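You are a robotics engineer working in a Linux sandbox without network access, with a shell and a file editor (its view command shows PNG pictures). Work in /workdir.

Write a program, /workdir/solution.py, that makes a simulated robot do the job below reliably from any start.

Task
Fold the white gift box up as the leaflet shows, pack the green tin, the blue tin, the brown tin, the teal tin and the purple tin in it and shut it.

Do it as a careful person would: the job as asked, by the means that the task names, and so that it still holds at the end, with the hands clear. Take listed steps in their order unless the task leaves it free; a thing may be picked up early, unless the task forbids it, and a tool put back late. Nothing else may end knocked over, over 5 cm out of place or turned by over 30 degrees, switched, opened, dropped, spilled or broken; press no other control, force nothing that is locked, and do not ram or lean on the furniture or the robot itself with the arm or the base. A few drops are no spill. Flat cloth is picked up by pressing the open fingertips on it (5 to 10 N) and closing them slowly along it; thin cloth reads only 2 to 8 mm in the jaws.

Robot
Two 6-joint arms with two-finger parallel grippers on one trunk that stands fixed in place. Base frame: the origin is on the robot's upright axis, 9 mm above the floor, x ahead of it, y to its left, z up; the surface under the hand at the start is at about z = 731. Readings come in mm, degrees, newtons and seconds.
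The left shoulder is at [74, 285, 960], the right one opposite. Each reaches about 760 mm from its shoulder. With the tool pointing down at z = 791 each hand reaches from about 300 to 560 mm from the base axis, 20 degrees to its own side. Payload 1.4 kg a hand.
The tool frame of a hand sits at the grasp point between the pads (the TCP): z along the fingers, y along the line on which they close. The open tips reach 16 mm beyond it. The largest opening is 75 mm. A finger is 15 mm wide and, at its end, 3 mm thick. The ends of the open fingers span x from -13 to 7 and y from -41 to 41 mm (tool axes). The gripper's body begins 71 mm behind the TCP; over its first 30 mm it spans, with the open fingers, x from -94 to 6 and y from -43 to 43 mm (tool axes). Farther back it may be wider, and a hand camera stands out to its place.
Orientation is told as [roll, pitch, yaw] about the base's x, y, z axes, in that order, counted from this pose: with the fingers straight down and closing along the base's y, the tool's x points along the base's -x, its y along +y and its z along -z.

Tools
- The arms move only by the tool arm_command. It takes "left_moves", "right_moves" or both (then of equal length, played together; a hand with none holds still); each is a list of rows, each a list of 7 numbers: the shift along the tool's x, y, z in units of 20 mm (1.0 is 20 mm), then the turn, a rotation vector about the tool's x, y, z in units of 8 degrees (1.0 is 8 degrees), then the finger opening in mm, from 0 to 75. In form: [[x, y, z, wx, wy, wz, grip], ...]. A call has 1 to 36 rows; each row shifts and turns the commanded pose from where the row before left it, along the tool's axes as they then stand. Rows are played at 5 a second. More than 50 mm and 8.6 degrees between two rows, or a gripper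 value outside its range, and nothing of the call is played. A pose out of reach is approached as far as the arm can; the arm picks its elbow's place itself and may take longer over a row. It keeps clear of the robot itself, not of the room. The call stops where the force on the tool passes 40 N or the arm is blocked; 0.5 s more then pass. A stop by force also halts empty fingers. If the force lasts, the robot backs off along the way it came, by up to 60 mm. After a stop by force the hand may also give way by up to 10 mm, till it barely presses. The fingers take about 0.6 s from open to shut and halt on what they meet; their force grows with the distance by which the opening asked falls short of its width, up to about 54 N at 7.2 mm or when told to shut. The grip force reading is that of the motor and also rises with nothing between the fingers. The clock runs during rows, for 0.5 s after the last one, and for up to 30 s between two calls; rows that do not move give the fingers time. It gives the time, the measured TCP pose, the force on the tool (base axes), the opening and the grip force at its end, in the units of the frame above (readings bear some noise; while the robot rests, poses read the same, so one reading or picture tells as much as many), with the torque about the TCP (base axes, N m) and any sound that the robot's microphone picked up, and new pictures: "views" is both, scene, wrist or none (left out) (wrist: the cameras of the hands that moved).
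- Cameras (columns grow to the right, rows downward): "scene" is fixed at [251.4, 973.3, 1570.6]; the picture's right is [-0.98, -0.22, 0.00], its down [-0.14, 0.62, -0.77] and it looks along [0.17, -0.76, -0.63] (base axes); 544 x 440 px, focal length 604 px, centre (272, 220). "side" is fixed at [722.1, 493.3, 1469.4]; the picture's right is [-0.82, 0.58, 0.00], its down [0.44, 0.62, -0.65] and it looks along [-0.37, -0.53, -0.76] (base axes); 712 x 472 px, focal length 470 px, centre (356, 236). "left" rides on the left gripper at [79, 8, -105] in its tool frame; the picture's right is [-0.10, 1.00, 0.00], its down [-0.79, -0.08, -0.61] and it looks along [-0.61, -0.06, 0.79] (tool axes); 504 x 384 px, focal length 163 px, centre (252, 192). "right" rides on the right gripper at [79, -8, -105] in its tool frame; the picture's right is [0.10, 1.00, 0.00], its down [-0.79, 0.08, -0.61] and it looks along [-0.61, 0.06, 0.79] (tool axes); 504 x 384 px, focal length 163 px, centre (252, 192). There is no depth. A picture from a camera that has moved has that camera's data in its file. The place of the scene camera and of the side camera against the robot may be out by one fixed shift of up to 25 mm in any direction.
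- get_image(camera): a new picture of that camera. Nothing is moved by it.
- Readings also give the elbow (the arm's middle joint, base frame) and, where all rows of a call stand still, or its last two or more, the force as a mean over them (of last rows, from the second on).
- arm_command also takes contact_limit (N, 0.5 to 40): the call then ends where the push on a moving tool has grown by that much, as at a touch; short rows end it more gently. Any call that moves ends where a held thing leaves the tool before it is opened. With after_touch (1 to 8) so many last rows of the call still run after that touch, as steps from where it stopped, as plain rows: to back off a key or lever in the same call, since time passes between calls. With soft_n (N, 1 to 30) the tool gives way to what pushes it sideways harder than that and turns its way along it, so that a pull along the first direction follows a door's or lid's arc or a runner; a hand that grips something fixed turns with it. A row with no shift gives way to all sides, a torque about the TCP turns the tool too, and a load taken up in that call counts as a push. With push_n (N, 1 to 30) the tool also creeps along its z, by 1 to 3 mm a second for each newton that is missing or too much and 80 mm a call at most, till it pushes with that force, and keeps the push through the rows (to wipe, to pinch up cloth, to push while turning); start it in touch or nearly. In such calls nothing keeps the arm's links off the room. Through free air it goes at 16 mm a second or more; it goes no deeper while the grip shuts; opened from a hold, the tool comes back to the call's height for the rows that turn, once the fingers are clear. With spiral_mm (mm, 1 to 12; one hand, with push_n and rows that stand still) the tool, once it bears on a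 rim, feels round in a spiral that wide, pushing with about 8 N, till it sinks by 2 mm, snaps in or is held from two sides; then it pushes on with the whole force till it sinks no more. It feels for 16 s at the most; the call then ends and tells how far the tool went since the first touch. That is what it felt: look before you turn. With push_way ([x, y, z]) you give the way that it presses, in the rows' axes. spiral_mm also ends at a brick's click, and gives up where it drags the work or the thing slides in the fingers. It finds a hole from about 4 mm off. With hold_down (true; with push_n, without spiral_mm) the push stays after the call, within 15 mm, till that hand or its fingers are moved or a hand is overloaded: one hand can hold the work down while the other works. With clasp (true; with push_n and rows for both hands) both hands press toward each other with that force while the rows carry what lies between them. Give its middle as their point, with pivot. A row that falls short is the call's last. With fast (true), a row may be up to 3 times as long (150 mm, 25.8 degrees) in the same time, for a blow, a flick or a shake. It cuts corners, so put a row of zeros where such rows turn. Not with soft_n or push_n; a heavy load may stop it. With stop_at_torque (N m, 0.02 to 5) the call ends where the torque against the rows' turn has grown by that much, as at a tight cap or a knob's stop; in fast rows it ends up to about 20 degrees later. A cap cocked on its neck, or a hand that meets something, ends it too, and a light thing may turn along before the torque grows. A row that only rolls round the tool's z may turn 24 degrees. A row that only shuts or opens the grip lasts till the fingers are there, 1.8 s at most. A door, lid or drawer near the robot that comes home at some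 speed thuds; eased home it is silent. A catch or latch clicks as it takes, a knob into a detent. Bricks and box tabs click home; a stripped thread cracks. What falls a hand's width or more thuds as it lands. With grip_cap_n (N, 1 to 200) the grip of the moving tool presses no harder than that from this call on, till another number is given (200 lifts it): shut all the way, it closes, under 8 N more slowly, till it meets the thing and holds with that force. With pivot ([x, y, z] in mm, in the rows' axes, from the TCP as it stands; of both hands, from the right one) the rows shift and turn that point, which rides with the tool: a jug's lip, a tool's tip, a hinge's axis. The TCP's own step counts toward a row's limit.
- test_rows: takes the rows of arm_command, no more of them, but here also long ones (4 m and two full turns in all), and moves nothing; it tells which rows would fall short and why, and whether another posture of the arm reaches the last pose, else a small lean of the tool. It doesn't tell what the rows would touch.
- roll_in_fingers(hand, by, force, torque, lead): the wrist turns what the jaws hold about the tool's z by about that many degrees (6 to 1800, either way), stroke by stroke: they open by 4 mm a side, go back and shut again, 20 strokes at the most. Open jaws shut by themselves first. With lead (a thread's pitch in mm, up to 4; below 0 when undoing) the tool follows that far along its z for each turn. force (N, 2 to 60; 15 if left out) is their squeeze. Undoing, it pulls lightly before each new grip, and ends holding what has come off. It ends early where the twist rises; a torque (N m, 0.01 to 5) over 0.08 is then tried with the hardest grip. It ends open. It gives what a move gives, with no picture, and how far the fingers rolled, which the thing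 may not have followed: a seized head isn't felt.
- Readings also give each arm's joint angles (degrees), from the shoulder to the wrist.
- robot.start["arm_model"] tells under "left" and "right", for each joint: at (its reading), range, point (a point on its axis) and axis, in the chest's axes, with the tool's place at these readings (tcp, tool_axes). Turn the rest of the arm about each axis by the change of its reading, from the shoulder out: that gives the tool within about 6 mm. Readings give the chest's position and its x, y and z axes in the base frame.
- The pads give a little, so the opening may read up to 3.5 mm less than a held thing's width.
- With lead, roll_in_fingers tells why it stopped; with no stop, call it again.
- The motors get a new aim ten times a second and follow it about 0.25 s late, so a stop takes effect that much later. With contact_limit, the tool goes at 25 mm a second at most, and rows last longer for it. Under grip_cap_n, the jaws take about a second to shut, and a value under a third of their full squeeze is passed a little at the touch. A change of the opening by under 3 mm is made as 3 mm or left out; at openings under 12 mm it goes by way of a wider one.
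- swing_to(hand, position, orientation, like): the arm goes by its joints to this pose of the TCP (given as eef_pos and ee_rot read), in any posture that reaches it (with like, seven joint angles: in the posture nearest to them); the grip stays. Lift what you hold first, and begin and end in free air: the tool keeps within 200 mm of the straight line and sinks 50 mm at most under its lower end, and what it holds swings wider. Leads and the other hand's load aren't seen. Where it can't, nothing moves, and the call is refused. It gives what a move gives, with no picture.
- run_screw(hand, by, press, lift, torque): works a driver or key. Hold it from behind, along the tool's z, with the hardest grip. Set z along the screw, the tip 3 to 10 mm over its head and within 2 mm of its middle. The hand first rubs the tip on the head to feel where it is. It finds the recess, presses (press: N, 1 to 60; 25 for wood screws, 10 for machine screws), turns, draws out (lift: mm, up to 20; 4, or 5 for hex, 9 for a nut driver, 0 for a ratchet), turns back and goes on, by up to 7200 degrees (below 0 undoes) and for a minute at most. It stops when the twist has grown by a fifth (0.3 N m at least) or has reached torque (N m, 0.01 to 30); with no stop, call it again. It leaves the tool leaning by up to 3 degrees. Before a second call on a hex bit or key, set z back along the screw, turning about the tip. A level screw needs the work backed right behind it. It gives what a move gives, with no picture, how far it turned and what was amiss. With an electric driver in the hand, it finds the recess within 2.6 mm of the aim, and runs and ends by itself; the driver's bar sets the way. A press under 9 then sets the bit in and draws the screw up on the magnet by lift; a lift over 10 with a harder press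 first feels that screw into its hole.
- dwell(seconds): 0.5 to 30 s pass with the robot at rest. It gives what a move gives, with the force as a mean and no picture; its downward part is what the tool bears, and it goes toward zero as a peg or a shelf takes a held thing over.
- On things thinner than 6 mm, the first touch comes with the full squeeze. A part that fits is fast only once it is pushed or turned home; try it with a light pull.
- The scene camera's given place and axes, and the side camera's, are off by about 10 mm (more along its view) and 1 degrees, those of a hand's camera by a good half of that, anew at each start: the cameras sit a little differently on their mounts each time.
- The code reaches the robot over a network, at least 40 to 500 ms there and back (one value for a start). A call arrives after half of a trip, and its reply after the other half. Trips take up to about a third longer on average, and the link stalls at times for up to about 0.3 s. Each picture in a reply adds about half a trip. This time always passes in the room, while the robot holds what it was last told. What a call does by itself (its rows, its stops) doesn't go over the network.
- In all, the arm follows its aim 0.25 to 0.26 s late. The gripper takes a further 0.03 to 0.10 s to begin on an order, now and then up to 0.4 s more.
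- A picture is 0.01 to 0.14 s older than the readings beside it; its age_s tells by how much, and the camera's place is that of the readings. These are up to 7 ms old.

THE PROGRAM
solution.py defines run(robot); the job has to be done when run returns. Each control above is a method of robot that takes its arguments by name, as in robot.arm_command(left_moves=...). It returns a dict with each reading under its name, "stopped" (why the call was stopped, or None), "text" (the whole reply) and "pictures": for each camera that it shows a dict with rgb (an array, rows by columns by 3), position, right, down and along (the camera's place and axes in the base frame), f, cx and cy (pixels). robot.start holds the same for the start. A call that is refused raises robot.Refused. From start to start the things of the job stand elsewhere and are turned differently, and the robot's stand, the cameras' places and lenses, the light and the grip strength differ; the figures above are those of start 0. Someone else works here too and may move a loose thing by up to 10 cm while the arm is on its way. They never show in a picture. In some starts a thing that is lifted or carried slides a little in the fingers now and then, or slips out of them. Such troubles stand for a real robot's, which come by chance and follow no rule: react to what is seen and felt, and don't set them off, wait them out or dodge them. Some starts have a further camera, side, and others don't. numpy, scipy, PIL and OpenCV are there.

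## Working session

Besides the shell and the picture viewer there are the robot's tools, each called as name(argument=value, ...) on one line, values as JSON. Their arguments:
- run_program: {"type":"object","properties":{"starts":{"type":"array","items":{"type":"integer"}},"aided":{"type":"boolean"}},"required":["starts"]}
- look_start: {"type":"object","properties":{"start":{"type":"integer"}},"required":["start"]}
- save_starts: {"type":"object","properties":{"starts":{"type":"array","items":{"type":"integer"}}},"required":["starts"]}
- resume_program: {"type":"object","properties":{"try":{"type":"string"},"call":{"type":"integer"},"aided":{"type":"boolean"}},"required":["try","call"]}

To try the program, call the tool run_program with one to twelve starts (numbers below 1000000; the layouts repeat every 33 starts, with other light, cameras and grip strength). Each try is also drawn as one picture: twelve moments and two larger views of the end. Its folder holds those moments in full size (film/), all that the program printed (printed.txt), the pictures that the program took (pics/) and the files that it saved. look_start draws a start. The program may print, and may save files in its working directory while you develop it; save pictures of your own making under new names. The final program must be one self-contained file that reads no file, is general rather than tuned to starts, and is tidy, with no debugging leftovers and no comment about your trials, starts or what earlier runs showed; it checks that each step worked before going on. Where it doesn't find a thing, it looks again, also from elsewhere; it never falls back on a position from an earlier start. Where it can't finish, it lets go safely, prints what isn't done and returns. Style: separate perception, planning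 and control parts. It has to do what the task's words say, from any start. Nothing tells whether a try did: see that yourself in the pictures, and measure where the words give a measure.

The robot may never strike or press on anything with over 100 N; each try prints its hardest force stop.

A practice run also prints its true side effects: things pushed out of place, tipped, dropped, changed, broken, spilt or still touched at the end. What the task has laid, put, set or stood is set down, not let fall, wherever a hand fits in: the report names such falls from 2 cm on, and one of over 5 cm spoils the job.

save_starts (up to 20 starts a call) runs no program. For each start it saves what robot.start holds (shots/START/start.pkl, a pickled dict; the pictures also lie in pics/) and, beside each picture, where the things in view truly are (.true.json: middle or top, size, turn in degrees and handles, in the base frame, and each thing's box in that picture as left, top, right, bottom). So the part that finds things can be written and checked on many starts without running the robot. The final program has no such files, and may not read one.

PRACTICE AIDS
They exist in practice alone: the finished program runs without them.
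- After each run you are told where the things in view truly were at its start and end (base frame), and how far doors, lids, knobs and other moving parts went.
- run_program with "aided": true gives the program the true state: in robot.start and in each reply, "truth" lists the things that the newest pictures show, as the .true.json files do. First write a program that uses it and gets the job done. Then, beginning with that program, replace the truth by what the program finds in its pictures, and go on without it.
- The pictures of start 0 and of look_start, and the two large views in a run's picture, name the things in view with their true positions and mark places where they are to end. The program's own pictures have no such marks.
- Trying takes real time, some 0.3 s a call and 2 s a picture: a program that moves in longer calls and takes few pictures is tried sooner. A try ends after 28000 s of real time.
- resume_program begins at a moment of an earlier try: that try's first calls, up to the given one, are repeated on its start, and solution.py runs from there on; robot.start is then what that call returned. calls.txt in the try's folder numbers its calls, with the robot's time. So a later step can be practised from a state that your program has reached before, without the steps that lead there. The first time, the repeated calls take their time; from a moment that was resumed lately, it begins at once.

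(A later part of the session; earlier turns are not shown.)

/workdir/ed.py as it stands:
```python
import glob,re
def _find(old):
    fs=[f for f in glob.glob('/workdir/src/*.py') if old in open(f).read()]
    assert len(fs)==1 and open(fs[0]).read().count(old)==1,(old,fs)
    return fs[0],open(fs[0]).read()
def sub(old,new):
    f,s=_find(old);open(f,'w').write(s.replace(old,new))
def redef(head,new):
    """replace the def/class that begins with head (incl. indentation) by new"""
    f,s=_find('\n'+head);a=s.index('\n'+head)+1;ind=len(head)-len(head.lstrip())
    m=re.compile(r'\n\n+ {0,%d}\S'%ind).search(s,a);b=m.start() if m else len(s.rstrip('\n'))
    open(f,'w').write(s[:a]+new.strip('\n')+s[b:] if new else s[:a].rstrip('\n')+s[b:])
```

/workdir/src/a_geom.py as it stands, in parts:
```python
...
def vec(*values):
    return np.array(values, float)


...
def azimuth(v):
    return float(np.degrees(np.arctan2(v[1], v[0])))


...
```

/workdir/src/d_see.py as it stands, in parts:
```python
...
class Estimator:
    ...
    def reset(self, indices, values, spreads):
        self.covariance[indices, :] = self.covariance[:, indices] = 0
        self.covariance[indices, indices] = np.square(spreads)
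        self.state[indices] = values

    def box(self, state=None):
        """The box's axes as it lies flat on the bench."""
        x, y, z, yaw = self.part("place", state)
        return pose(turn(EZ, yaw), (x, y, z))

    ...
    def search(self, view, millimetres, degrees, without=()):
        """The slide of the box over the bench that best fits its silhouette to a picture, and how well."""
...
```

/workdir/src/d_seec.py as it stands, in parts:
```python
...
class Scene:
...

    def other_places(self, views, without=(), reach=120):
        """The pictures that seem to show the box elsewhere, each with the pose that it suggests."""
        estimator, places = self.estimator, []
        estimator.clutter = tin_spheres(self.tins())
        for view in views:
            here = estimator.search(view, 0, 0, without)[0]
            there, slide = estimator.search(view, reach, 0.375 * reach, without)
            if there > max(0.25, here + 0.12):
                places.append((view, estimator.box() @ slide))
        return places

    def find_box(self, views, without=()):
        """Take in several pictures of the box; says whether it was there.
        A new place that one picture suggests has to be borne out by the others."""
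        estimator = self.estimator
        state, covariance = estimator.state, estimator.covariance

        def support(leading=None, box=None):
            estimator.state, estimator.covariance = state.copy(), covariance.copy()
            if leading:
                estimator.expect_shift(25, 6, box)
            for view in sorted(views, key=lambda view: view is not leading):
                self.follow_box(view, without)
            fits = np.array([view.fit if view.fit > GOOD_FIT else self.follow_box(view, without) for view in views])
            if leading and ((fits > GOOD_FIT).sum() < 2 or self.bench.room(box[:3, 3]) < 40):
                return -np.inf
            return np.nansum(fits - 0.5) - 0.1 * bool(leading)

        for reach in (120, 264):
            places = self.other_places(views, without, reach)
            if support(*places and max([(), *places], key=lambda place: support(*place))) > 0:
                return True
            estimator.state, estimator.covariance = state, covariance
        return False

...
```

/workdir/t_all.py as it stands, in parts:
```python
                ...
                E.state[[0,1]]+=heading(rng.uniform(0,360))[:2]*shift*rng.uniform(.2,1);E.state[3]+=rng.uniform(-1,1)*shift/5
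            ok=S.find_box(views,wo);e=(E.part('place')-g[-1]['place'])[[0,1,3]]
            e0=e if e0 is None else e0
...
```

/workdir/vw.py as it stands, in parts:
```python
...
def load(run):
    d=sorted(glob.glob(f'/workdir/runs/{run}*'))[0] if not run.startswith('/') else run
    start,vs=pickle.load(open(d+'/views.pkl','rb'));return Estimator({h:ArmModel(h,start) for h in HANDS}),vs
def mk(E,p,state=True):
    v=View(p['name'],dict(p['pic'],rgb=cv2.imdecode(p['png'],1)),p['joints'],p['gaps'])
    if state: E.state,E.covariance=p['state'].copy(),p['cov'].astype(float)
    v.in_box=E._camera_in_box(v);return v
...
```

```bash
cd /workdir && cat v/a.txt | tail -12; python3 - <<'E'
exec(open('/workdir/ed.py').read())
sub("def other_places(self, views, without=(), reach=120):","def other_places(self, views, reach=120, swing=45, without=()):")
sub("estimator.search(view, reach, 0.375 * reach, without)","estimator.search(view, reach, swing, without)")
sub("""        for reach in (120, 264):
            places = self.other_places(views, without, reach)
            if support(*places and max([(), *places], key=lambda place: support(*place))) > 0:
""","""        for search in ((120, 45, without), (264, 72)):
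            places = self.other_places(views, *search)
            best = max([(), *places], key=lambda place: support(*place)) if places else ()
            if support(*best) > 0:
""")
E
(timeout 570 python3 t_all.py 100 2 103_start1[01] > v/a.txt 2>&1 &) ; timeout 570 python3 t_all.py 100 1 108_start15[68] 103_start12[47] > v/b.txt 2>&1; sleep 20; cat v/a.txt v/b.txt
```

```text
108_start136 26 0.7s [11.3 -2.  -0.3]
108_start142 30 0.7s [-12.2  11.2   1. ]
108_start144 22 0.8s [-4.8 -1.7 -0.5]
108_start145 25 0.7s [-7.8  5.5  1. ]
108_start154 36 0.8s [ 1.9 -5.1 -1.1]
108_start155 28 0.7s [5.2 7.3 1.8]
103_start102 30 1.2s [3.  0.6 0.9]
103_start105 27 1.4s [14.5 -5.3 -1.1] 
   811 folding the flap True [ 4.8 -1.  -0.4] [(0.91), (0.93), (0.87), (0.84)]
103_start110 44 1.4s [-1.2 -2.5 -0. ]
103_start115 37 1.4s [ 4.6 10.   0.6] 
   880 loosening the lid True [-4.5 13.8  1. ] [(0.94), (0.87), (0.87), (0.9)]
103_start117 27 1.4s [-2.2  2.9  0.8]
103_start118 30 2.8s [  1.9 -10.3  -0.9] 
   268 folding front ear+ False [-70.7  31.4 -16.7] [(0.14), (0.21), (0.19), (0.32)] 
   958 shutting the lid False [ 126.7 -192.7  -53.8] [(0.13), (0.0), (0.04), (0.1)] 
   1009 shutting the lid False [  83.6 -227.3  -88.8] [(0.07), (0.01), nan, (0.02)] 
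   1023 shutting the lid False [  -6.7 -315.7  -91.2] [(0.11), (0.1), nan, (0.28)] 
   1037 shutting the lid False [  69.5 -342.3  -55.9] [(0.07), (0.06), nan, (0.06)]
(0.17), (0.21), (0.23), (0.21)] 
   562 folding wing+ False [-122.   279.2  -62.2] [(0.3), (0.08), (0.24), (0.05)] 
   570 folding wing+ False [-122.   279.2  -62.2] [(0.21), (0.21), (0.11), (0.06)]
108_start162 34 0.8s [5.2 5.8 1.9]
103_start124 29 1.9s [13.4 -3.1  0.2] 
   274 raising side+ False [27.3 33.9  7.9] [(0.34), (0.17), (0.3), (0.11)] 
   425 folding back ear+ False [ 23.2 -69.3  16.4] [(0.17), (0.12), (0.21), (0.19)] 
   502 raising the front wall False [83.2 25.8 14.2] [(0.21), (0.3), (0.26), (0.18)]
103_start127 29 1.5s [5.5 2.  0. ] 
   492 raising the front wall False [31.2 23.  -8.3] [(0.29), (0.38), (0.26), (0.41)]
108_start156 35 1.6s [-12.6   6.1  -0. ] 
   1031 shutting the lid False [-87.5  32.5 -15.4] [(0.29), (0.26), (0.29), (0.4)]
108_start158 24 1.5s [13.6  6.8  0.4] 
   676 folding the flap True [ 9.  -3.9  1.3] [(0.95), (0.87), (0.87), (0.88)]
```

```bash
cd /workdir && sed -i 's/            ok=S.find_box(views,wo);/            ok=S.find_box(views,wo)\n            if not ok and shift:\n                for v in views: t,sl=E.search(v,120,45,wo);b=E.box()@sl;print(g[0]["n"],v.name,round(E.search(v,0,0,wo)[0],2),round(t,2),vec(*b[:2,3],azimuth(b[:3,0]))-g[-1]["place"][[0,1,3]],B.room(b[:3,3]))\n            /' t_all.py && python3 t_all.py 100 1 103_start12[47]
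```

```text
274 scene -0.08 0.08 [14.8 -3.7 -0.1] 240.0
274 right -0.21 0.01 [18.2 -5.9 -6.1] 240.0
274 left -0.06 0.12 [ 6.2  4.2 -0.1] 250.0
274 side -0.12 0.18 [11.  -4.9 -0.1] 245.0
425 scene -0.12 0.1 [25.4 -0.5  2.4] 230.0
425 right -0.17 0.14 [10.2 -6.   0.4] 245.0
425 left -0.16 0.15 [8.1 2.1 0.4] 250.0
425 side -0.15 0.2 [14.  -3.8 -0.6] 240.0
502 scene -0.12 0.16 [15.6 -1.   0.2] 245.0
502 right -0.13 0.04 [ 10.3 -10.9   0.2] 251.0
502 left -0.14 0.22 [ 8.  -0.1 -0.8] 255.0
502 side -0.19 0.2 [11.5  1.4  0.2] 250.0
103_start124 29 2.0s [13.4 -3.1  0.2] 
   274 raising side+ False [27.3 33.9  7.9] [(0.34), (0.17), (0.3), (0.11)] 
   425 folding back ear+ False [ 23.2 -69.3  16.4] [(0.17), (0.12), (0.21), (0.19)] 
   502 raising the front wall False [83.2 25.8 14.2] [(0.21), (0.3), (0.26), (0.18)]
492 scene -0.07 0.23 [7.6 4.1 1.7] 255.0
492 right -0.06 0.16 [ 0.8 -4.5 -0.3] 255.0
492 left -0.12 0.23 [-2.2  3.1 -0.3] 255.0
492 side -0.14 0.22 [-0.3  3.2 -0.3] 255.0
103_start127 29 1.5s [5.5 2.  0. ] 
   492 raising the front wall False [31.2 23.  -8.3] [(0.29), (0.38), (0.26), (0.41)]
```

```bash
cd /workdir && python3 - <<'E'
exec(open('/workdir/ed.py').read())
sub("if there > max(0.25, here + 0.12):","if there > here + 0.1:")
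E
cat > t_sv.py <<'E'
exec(open('/workdir/vw.py').read().split("if __name__")[0])
for d in sorted(sum((glob.glob(f'/workdir/runs/{r}*') for r in sys.argv[1:]),[])):
    try: E,vs=load(d)
    except Exception: continue
    nc=len({p['name'] for p in vs});views=[mk(E,p,False) for p in vs[:nc]]
    E.reset(E.blocks["place"], (400, 100, 740, 0), (1, 1, 10, 1));o=[]
    for v in views:
        t,sl=E.search(v,290,180);b=E.box()@sl;e=vec(*b[:2,3],azimuth(b[:3,0]))-vs[0]['place'][[0,1,3]];o.append(f'{v.name[:2]} {t:.2f}'+'!'*int((np.abs(e)>(60,60,10)).any()))
    print(d[-7:],*o,flush=True)
E
(python3 t_sv.py 103 099_start6 > v/a.txt &); python3 t_sv.py 108 099_start7; sleep 5; cat v/a.txt
```

```text
start72 sc 0.46 ri 0.07! le 0.09 si 0.46
start73 sc 0.15 ri 0.03 le 0.19 si 0.14
start74 sc 0.35 ri 0.07 le 0.12 si 0.32
start75 sc 0.44 ri 0.04 le 0.19 si 0.35
start77 sc 0.23 ri 0.15 le 0.19 si 0.15
tart136 sc 0.09 ri 0.16 le 0.14 si 0.17
tart142 sc 0.29 ri 0.03 le 0.11 si 0.39
tart144 sc 0.13 ri 0.13 le 0.15 si 0.37
tart145 sc 0.16 ri 0.22 le 0.13 si 0.35
tart154 sc 0.49 ri 0.06 le 0.31 si 0.26
tart155 sc 0.44 ri 0.08 le 0.46 si 0.42
tart156 sc 0.44 ri 0.15 le 0.21 si 0.45
tart158 sc 0.32 ri 0.11 le 0.17 si 0.46
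tart161 sc 0.47 ri 0.35 le 0.23 si 0.47
tart162 sc 0.18 ri 0.08 le 0.23 si 0.38
start67 sc 0.38 ri 0.09 le 0.24 si 0.33
start68 sc 0.19 ri 0.26 le 0.41 si 0.25
start69 sc 0.33 ri 0.14 le 0.11 si 0.33
tart102 sc 0.23 ri 0.19 le -0.00 si 0.32
tart105 sc 0.40 ri 0.06! le 0.22 si 0.46
tart110 sc 0.25 ri 0.09 le 0.26 si 0.24
tart115 sc 0.40 ri 0.14 le 0.20 si 0.40
tart117 sc 0.34 ri 0.05! le 0.41 si 0.44
tart118 sc 0.21 ri 0.17 le 0.09 si 0.33
tart120 sc 0.42 ri -0.01! le 0.27 si 0.24
tart124 sc 0.40 ri -0.02! le 0.09 si 0.37
tart126 sc 0.48 ri 0.11 le 0.16 si 0.49
tart127 sc 0.36 ri 0.02! le 0.21 si 0.46
tart130 sc 0.40 ri 0.07! le 0.19 si 0.33
```

```bash
cd /workdir && ls shots/*/pics | grep -c side.png; sed -n '/^0 /,/^1 /p' runs/108_start155/printed.txt | cut -c1-150 | head -18; python3 tr2.py 108_start155 45 66 | cut -c1-170; sed -n '/^2 /,/^4 /p;/^18 /,/^19 /p' runs/108_start154/printed.txt | cut -c1-230
```

```text
32
0 loosening side+ #20
  goal [365 59 12] []
    r[0 -165](90,-0,0) #26  3.4 -0.2
  moved #38 box[359 65 731 5] err[6 7 -4 2]
    l[110 0](-90,34,0) #41  -0.2
    r[-149 -60](81,15,-6) trunk=0 #48  2.1
  check #71 box[359 67 732 5] err[6 9 -3 2] side+=1/0 side-=0/-0
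  goal [379 67 5] []
    r[0 -165](90,-0,0) #77  1.3 0.3
  moved #89 box[372 65 733 5] err[6 9 -2 1]
    l[110 0](-30,20,0) #92  -1.0
    r[-149 -60](90,42,-6) #99  -0.6
  check #126 box[371 65 731 6] err[5 10 -4 2] side+=1/0 side-=0/-0
    l[110 60](-90,34,0) #129  -1.0
    r[-149 30](81,30,-6) #136  1.8
  check #157 box[370 65 732 6] err[4 10 -3 2] side+=1/0 side-=0/-0
  goal [380 -35 10] ['brown', 'purple', 'blue']
    r[-48 -254](15,-0,0) #160 [32 -370 -3]
45 arm 4 l[92 3 -1][112 3 -2]F[-0 -1 21] [353 58 737 3 0]
47 arm 19 r[-80 -70 82][-149 -59 74]F[1 1 1] 
50 arm 6 l[91 0 -1][111 0 -2]F[2 -1 21] r[-81 -67 19][-150 -55 12]F[1 1 0] 
52 arm 1 r[-81 -68 18][-150 -57 11]F[-2 -1 2] 
54 arm 4 l[91 0 -1][111 0 -2]F[1 -1 20] r[-82 -68 8][-150 -57 2]F[-0 -2 10] 
56 arm 28 l[89 -2 -1][109 -2 -2]F[3 1 21] r[19 -48 148][-47 -34 129]F[-1 -1 -1] 
57 dwe 0 
59 arm 11 l[91 0 -1][111 0 -2]F[0 -0 21] r[-78 -69 81][-146 -58 73]F[-1 -0 -2] 
61 arm 3 l[97 -3 5][117 -3 5]F[-4 3 1] 
63 arm 19 r[-39 -457 239][-100 -413 239]F[2 -1 0] 
65 arm 7 l[96 -1 75][116 -1 75]F[-1 -0 -1] 
2 loosening side- #155
    r[-110 0](60,-0,0) #160  1.3
    l[92 -30](-90,15,-6) #167 
loosening side-: right hand would fall short: row 7 (row 7: the arm would meet the other arm; short by 5.0 mm and 0.0 degrees; no clear posture reaches the last pose from here; it does with the tool turned by [-5.0, -14.0, -1.0] d
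loosening side-: right hand would fall short: row 6, 7 (row 6: joint 4 at its end (1 is at the shoulder); short by 4.0 mm and 0.0 degrees; no clear posture reaches the last pose from here; it does with the tool turned by [-6.0, -1
  check #192 box[345 126 749 4] err[-2 -4 1 -1] side+=75/75 side-=11/6
3 raising side+ #192
    r[-78 60](90,20,0) #197  0.6
    l[118 0](-90,-0,-6) #204 
raising side+: right hand would fall short: row 6, 7 (row 6: the arm would meet the other arm; short by 6.0 mm and 0.0 degrees; no clear posture reaches the last pose from here; it does with the tool turned by [1.0, -14.0, -6.0] d
raising side+: right hand would fall short: row 6, 7 (row 6: joint 4 at its end (1 is at the shoulder); short by 8.0 mm and 0.0 degrees; no clear posture reaches the last pose from here; it does with the tool turned by [-6.0, -11.
  check #227 box[340 124 749 5] err[-1 -5 1 -1] side+=82/81
4 raising side- #227
18 pack #906
  tins br[486 -87]e4 gr[240 -119]e1 bl[354 -116]e4 pu[559 -0]e8 te[597 -121]e6
    r[-69 -183](105,15,0) #909 [-46 -44 3]
     blue packed [-45 -49 3] e7
    r[73 -162](30,15,0) #933 [-46 48 3]
     brown packed [-50 47 3] e3
    l[-174 -195](-60,-0,0) #962 [0 2 3]
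     green packed [-0 7 3] e8
packing the purple tin: the purple tin isn't where it should be
    r[197 -207](-15,30,0) #998 [46 -44 3]
     teal  [34 -41 3] e6
    l[33 -43](-45,15,0) #1026 [46 -44 3]
     teal packed [46 -44 3] e9
packing the purple tin: the purple tin isn't where it should be
packing the purple tin: the purple tin isn't where it should be
packing the purple tin: the purple tin isn't where it should be
packing the purple tin: the purple tin isn't where it should be
    r[147 -78](15,30,0) #1090 [46 48 3]
     purple packed [45 49 3] e5
  check #1119 box[405 71 749 2] err[-3 -7 1 -0] front ear-=97/90 back ear-=77/85 back=38/38 lid=13/12
19 shutting the lid #1119
```

```bash
cd /workdir && ls && wc -l src/*.py && cat mk.sh && cat src/e_tsteps.py
```

```text
__pycache__
bm
bm.py
bm_build.py
bm_comp.py
bm_ev.py
bm_ev2.py
bm_live.py
bmc0.pkl
bmc1.pkl
crop.py
data
dev.py
dr.sh
dry.py
ed.py
exp
last.sh
lg.sh
mk.sh
mont.py
mx.py
ov.py
pics
pl.py
qd.py
runs
shots
show.sh
sm.py
smoke.py
solution.py
src
src_bak_089
start0
t1.py
t_all.py
t_blk.py
t_bp.py
t_col.py
t_dbg.py
t_fb.py
t_feas.py
t_find.py
t_fit.py
t_hook.py
t_lk.py
t_map.py
t_plan.py
t_sv.py
t_tin.py
t_tinr.py
t_tsc.py
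t_way.py
t_z.py
tab.py
top.py
tr.py
tr2.py
ts.py
tv.py
v
vw.py
   118 src/a_geom.py
   159 src/b_arm.py
    66 src/c_box.py
   468 src/d_see.py
   108 src/d_seeb.py
   126 src/d_seec.py
   286 src/e_plan.py
   449 src/e_strokes.py
   258 src/e_tsteps.py
   138 src/f_ctl.py
   329 src/g_job.py
  2505 total
cd /workdir; cat src/*.py exp/harness.py > solution.py; echo "$1" >> solution.py; [ -n "$2" ] && cat exp/$2.py >> solution.py; python3 -m py_compile solution.py


# The order of the folds, and where the box and the tins have to be for them.

class Step:
    """One fold: its strokes, the angles that it should leave and those that it must reach, the lists of angles to try
    when reading them, a place (x, y, yaw) of the box that suits the arms, the steps that prepare for it,
    whether the lid needs room above it, how often it is made while no click has been heard,
    other strokes to take turns with, and whether the job can go on without it."""

    def __init__(self, label, strokes, leaves, least, scans, suits, *needs, lifts_lid=False, silent_turns=0, otherwise=None,
                 optional=False):
        self.label, self.strokes, self.leaves, self.least = label, strokes, leaves, dict(zip(leaves, least))
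        self.scans, self.suits, self.needs, self.lifts_lid = scans, suits, needs, lifts_lid
        self.silent_turns, self.otherwise, self.optional = silent_turns, otherwise or strokes, optional

    def done(self, angles, clicks):
        return all(angles[name] >= angle for name, angle in self.least.items()) and (clicks >= 2 or self.silent_turns <= 0)


def scan(name, first, last, step=2):
    return [{name: angle} for angle in np.arange(first, last, step)]


def lid_scan(backs, lids):
    return [dict(back=back, lid=slope - back) for back in backs for slope in range(0, 185, 2)
            if lids[0] <= slope - back <= lids[1]]


def folding_steps():
    tray, lid, wings, last = (400, 70, 8), (400, 130, 5), (400, 20, 42), (400, 30, 0)
    ears = ("front ear+", "front ear-", "back ear+", "back ear-")
    hem, standing = dict(front=90, inner=98, rim=82), lid_scan(range(0, 71, 7), (0, 45))
    locked = {**hem, **dict.fromkeys((*OPPOSITE, *ears[:2]), 90)}
    fronts = [[hem] + [dict(front=front, rim=min(bend, 70), inner=max(bend - 70, 0))
                       for front, bend in product(range(0, 81, 5), range(0, 141, 10))]] + [scan(name, 56, 92) for name in OPPOSITE]
    steps = []

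    def add(*details, **more):
        steps.append(Step(*details, **more))
        return steps[-1]

    def add_side(name, least, loosening):
        return add(f"raising {name}", partial(raise_side, name), {name: 80}, [least], [scan(name, 0, 100)], tray, loosening)

    first = add("loosening side+", partial(loosen_side, "side+"), {"side+": 12, "side-": 1}, [6],
                [scan("side+", 0, 40), scan("side-", 0, 60)], tray, lifts_lid=True)
    second = add("loosening side-", partial(loosen_side, "side-"), {"side-": 12, "side+": 74}, [6],
                 [scan("side-", 0, 40), scan("side+", 0, 90)], tray, add_side("side+", 70, first), lifts_lid=True)
    add_side("side+", 78, first)
    add_side("side-", 77, second)
    folding = [add(f"folding {name}", partial(fold_ear, name), {name: 82}, [65], [scan(name, -12, 120, 3)], tray) for name in ears]
    raising = add("raising the front wall", raise_front, dict(front=55, rim=32, inner=2), [18, 15], fronts, tray)
    bending = add("bending the wall's top in", bend_rim, dict(rim=70, front=30, inner=2), [56], fronts, tray, raising)
    rolling = add("rolling the front wall over", roll_front, locked, [82, 82], fronts, tray, bending)
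    add("pressing the tabs home", press_rim, locked, [82, 82], fronts, tray, rolling, silent_turns=3, otherwise=roll_front)
    loosening = add("loosening the lid", loosen_lid, {"lid": 10}, [4],
                    [scan("lid", 0, 30, 1), *(step.scans[0] for step in folding[2:])], lid, lifts_lid=True, optional=True)
    raising = add("raising the back wall", raise_back, {"back": 42, "lid": 20}, [22], [standing], lid, loosening, *folding[2:],
                  lifts_lid=True)
    for name in ("wing+", "wing-"):
        add(f"folding {name}", partial(fold_wing, name), {name: 93, "back": 40, "lid": 16}, [87],
            [standing, scan(name, -12, 130, 3)], wings, raising)
    add("folding the flap", fold_flap, {"flap": 80, "back": 38, "lid": 14}, [68], [standing, scan("flap", -12, 125, 3)], last)
    add("shutting the lid", shut_lid, {"back": 88, "lid": 92}, [82, 85],
        [lid_scan(range(10, 91, 8), (6, 94))], last, *steps[-3:])
    return steps


def plan_step(planner, step):
    """The strokes of the working hand and of the helping one, if any, and their cost."""
    if step.lifts_lid and apply(planner.box, LID_OUTLINE)[:, 0].min() < CHEST[1, 0] + 5:
        raise OutOfReach("the lid lies under the robot's chest")
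    options, *helping = step.strokes(planner.angles)
    return planner.best_pair(options, *helping) if helping else planner.best_alone(options)


def step_cost(planner, step):
    with suppress(OutOfReach):
        return plan_step(planner, step)[2]
    return 14.0


def box_body(edges, angles):
    """Points all over the box, in its own axes."""
    frames = panel_frames(angles)
    rims = [apply(frame, edges.points[edges.panel == index][::4]) for index, frame in enumerate(frames.values())]
    return np.vstack(rims + [apply(frames[name], PANELS[name].outline.mean(0) + square_grid(50, 50)) for name in ("floor", "lid")])


def placed(places, points):
    """Points of the box at each of several places (x, y, z, yaw)."""
    ahead, left = heading(places[:, 3:]), heading(places[:, 3:] + 90)
    return places[:, None, :3] + points[:, :1] * ahead + points[:, 1:2] * left + points[:, 2:] * EZ


def vacant_places(bench, here, body, steps):
    """Places where the box would stand on the bench, clear of all but the tins, and how badly each suits the arms."""
    places = here + np.array(list(product(range(-180, 181, 10), range(-300, 301, 20), [0], range(-72, 73, 4))))
    unsuited = (((places[:, [0, 1, 3]] - steps[0].suits) / (60, 110, 17)) ** 2).sum(1)
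    fit = (unsuited < 9) & (bench.inset(placed(places, square_grid(85, 85))).min(1) > 0)
    if any(step.lifts_lid for step in steps):
        ahead = placed(places, LID_OUTLINE)[..., 0].min(1) - CHEST[1, 0]
        fit, unsuited = fit & (ahead > 12), unsuited + np.interp(ahead, (12, 32), (1.5, 0))
    for points in np.array_split(body, 10):
        fit[fit] = bench.room(placed(places[fit], points)).min(1) > 0
    fit[np.abs(places - here).sum(1).argmin()] = True
    return places[fit], unsuited[fit]


def better_place(scene, steps):
    """A place of the box where these steps can be made, above all the first. Gives its pose,
    the tins that are in the way, and the points that they have to keep clear of."""
    estimator, bench, colours = scene.estimator, scene.bench, list(scene.loose)
    here, angles = estimator.part("place"), estimator.angles()
    body = box_body(estimator.edges, angles)
    places, unsuited = vacant_places(bench, here, body, steps)
    fingers = vec(0, -205 if angles["front"] < 45 else -135, 0) + np.outer((-45, 0, 45), EX)

    def gaps(at, points):
        points = placed(at, points)
        room = np.minimum(bench.room(points), block_distance(points, *CHEST) - 10).min(1)
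        return np.column_stack([room] + [np.linalg.norm(points - scene.loose[colour], axis=-1).min(1) - TIN_RADIUS
                                         for colour in colours])

    shares = np.linspace(0, 1, 7)
    on_the_way = np.min([gaps(here + share * (places - here), body) for share in shares[1:]], 0)
    blocked = on_the_way < np.minimum(10, gaps(here[None], body) - 3)
    blocked[:, 1:] |= gaps(places, fingers)[:, 1:] < 10
    effort = 0.8 * blocked[:, 1:].sum(1) + np.linalg.norm((places - here) / (300, 300, 1, 120), axis=1)
    order, best = np.where(blocked[:, 0], np.inf, unsuited + 1.5 * effort), (np.inf, None)
    for tried in range(40):
        index = order.argmin()
        if np.isinf(order[index]) or best[0] < 0.8 + 0.2 * tried:
            break
        box, bent, total = pose(turn(EZ, places[index, 3]), places[index, :3]), angles, effort[index]
        moved = list(compress(colours, blocked[index, 1:]))
        for step, weight in zip(steps, [3] + [2 if len(steps) <= 4 else 0.5] * len(steps)):
            if total < best[0]:
                total += weight * max(0, step_cost(Planner(scene, moved, box, bent), step) - EASY)
                bent = {**bent, **step.leaves}
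        if total < best[0]:
            with suppress(OutOfReach):
                total += max(0, box_move(Planner(scene, moved), box)[2] - EASY)
                best = min(best, (total, index))
        order += 2 * np.exp(-(((places - places[index]) / (30, 50, 1, 11)) ** 2).sum(1))
        order[index] = np.inf
    if best[1] is None:
        raise OutOfReach("there is no better place for the box")
    goal = places[best[1]]
    swept = np.vstack([*placed(here + np.outer(shares, goal - here), body), *placed(goal[None], fingers)])
    return pose(turn(EZ, goal[3]), goal[:3]), list(compress(colours, blocked[best[1], 1:])), swept


def box_move(planner, goal):
    """The strokes that bring the box to a pose, and their cost. The flat blank follows two hands better than one."""
    slide = inverse(planner.box) @ goal
    if planner.angles["front"] >= 82:
        return planner.best_alone(carry_tray(slide))
    with suppress(OutOfReach):
        strokes = planner.best_pair(*(slide_blank(slide, places, 50, 6) for places in ((-165, -118, -50), (180, 240, 295))))
        if strokes[2] < FAIR + 1:
            return strokes
    choice = planner.best(slide_blank(slide, (-50, 0, 60), 70, 10))
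    return choice, None, choice.cost + FAIR


def tin_parking(scene, colour, swept, near):
    """A stroke that sets a tin down on a free spot near a point, clear of the swept points."""
    bench, planner = scene.bench, Planner(scene, [colour])
    spots = apply(bench.frame, square_grid(20, 600))
    spots = spots[(bench.inset(spots) > 40) & (bench.room(spots) > 42) & (spots[:, 0] > 220)]
    spots = spots[np.argsort(np.linalg.norm(spots - near, axis=1))]
    to_box = inverse(planner.box)
    for points, room in ((swept * (1, 1, 0), 60), (np.reshape(scene.tins(), (-1, 3)) * (1, 1, 0), 72)):
        spots = spots[np.linalg.norm(spots[:, None] * (1, 1, 0) - points, axis=-1).min(1) > room]
    while len(spots):
        choices = planner.rank(carry_tin(*apply(to_box, [scene.loose[colour], spots[0]]), planner.angles["side+"] > 45), keep=1)
        if choices and choices[0].cost < FAIR:
            return choices[0]
        spots = spots[np.linalg.norm(spots - spots[0], axis=1) > 50]
    raise OutOfReach(f"there is nowhere to put the {colour} tin")


def free_spots(packed):
    """The spots of the floor that are left, each shifted as little as the tins beside it call for."""
    spots = []
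    for spot in TIN_SPOTS:
        near = spot + square_grid(2, 8)
        for taken in packed.values():
            near = near[np.linalg.norm(near - taken, axis=1) > 2 * TIN_RADIUS + 7]
        if len(near):
            spots.append(near[np.linalg.norm(near - spot, axis=1).argmin()])
    return spots


def tin_drag(scene, colour):
    """A stroke that draws a tin toward the robot over bare bench or, within the box, onto a free spot."""
    planner, start, options = Planner(scene, [colour]), scene.loose[colour], []
    inside = apply(inverse(planner.box), start)
    if np.abs(inside).max() < HALF_WIDTH:
        return planner.best([option for spot in free_spots(scene.packed)
                             for option in drag_tin(inside, (spot - inside) * (1, 1, 0), np.linalg.norm(spot - inside) / 30)])
    hindrances = np.vstack([planner.tins, np.c_[apply(planner.box, square_grid(48, 96)), np.full(25, 15)]])
    for direction, length in product(range(110, 251, 10), (45, 90)):
        shift = length * heading(direction)
        way = start + np.outer(np.linspace(0, 1, 9), shift)
        room = np.minimum(scene.bench.room(way), sphere_gaps(way[:, None], vec(0), hindrances))
        if room.min() > min(TIN_RADIUS + 8, room[0] - 3) and scene.bench.inset(way[-1]) > 40:
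            gain = np.subtract(*[min(np.linalg.norm((end - arm.base)[:2]) for arm in planner.arms.values())
                                 for end in way[[0, -1]]])
            options += drag_tin(inside, shift @ planner.box[:3, :3], (90 - gain) / 40 + np.exp((TIN_RADIUS - room[-1]) / 25))
    return planner.best(options)


def tin_packing(scene, colour):
    """A stroke that sets a tin on a free spot of the floor or, where none does, one that brings it within reach."""
    planner = Planner(scene, [colour])
    start = apply(inverse(planner.box), scene.loose[colour])
    choices = planner.rank([option for spot in free_spots(scene.packed) for option in carry_tin(start, spot, True)], keep=1)
    choices = [choice for choice in choices if choice.cost < FAIR]
    if not choices:
        return tin_drag(scene, colour)
    return min(choices, key=lambda choice: choice.cost + (choice.goal[0] + choice.goal[1] / 2) / 150)


def lookouts(planner, target, spots):
    """Options that put the fingertips on one of these spots (base axes, the first preferred)
    with a point in clear view of the hand's camera."""
    options, to_box = [], inverse(planner.box)
    for spot in spots:
        sight = target - spot
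        facing, pitch = azimuth(sight), np.clip(azimuth((120 - sight[2], np.hypot(*sight[:2]) + 80)) - 25, 0, 30)
        poses = attitudes(facing * vec(1, 0.7, 0.3), pitch * vec(1, 0.5, 0),
                          cost=lambda f, p, _: abs(f - facing) / 80 + (pitch - p) / 40)
        options.append(Option([Mark(apply(to_box, spot), TIPS, OPEN, swing=to_box[:3, :3])], poses, (),
                              np.linalg.norm(spot - spots[0]) / 150))
    return options


def resting_place(planner, hand, eyes, others):
    """Where a hand waits: aside, with the box in view, and hiding little of it from the fixed cameras."""
    side = 1 if hand == "left" else -1
    spots = [vec(x, side * y + 20, planner.box[2, 3] + height) for height in (240, 330)
             for x, y in [*product((330, 270, 390), (390, 460, 310)), (200, 560), (130, 580)]]
    corners = np.vstack([apply(planner.box @ frame, PANELS[name].outline) for name, frame in panel_frames(planner.angles).items()])

    def cost(choice):
        centres, radii = planner.arms[hand].hull(choice.tools[-1], OPEN)
        return choice.cost + 12 * np.mean([behind_spheres(unit(corners - eye), centres - eye, radii) for eye in eyes])

    choices = planner.rank(lookouts(planner, apply(planner.box, (0, 15 + 75 * side, 0)), spots), [hand], others, keep=2)
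    if not choices:
        raise Trouble(f"the {hand} hand has nowhere to wait")
    return min(choices, key=cost)


EASY, FAIR = 2.2, 3.2
```

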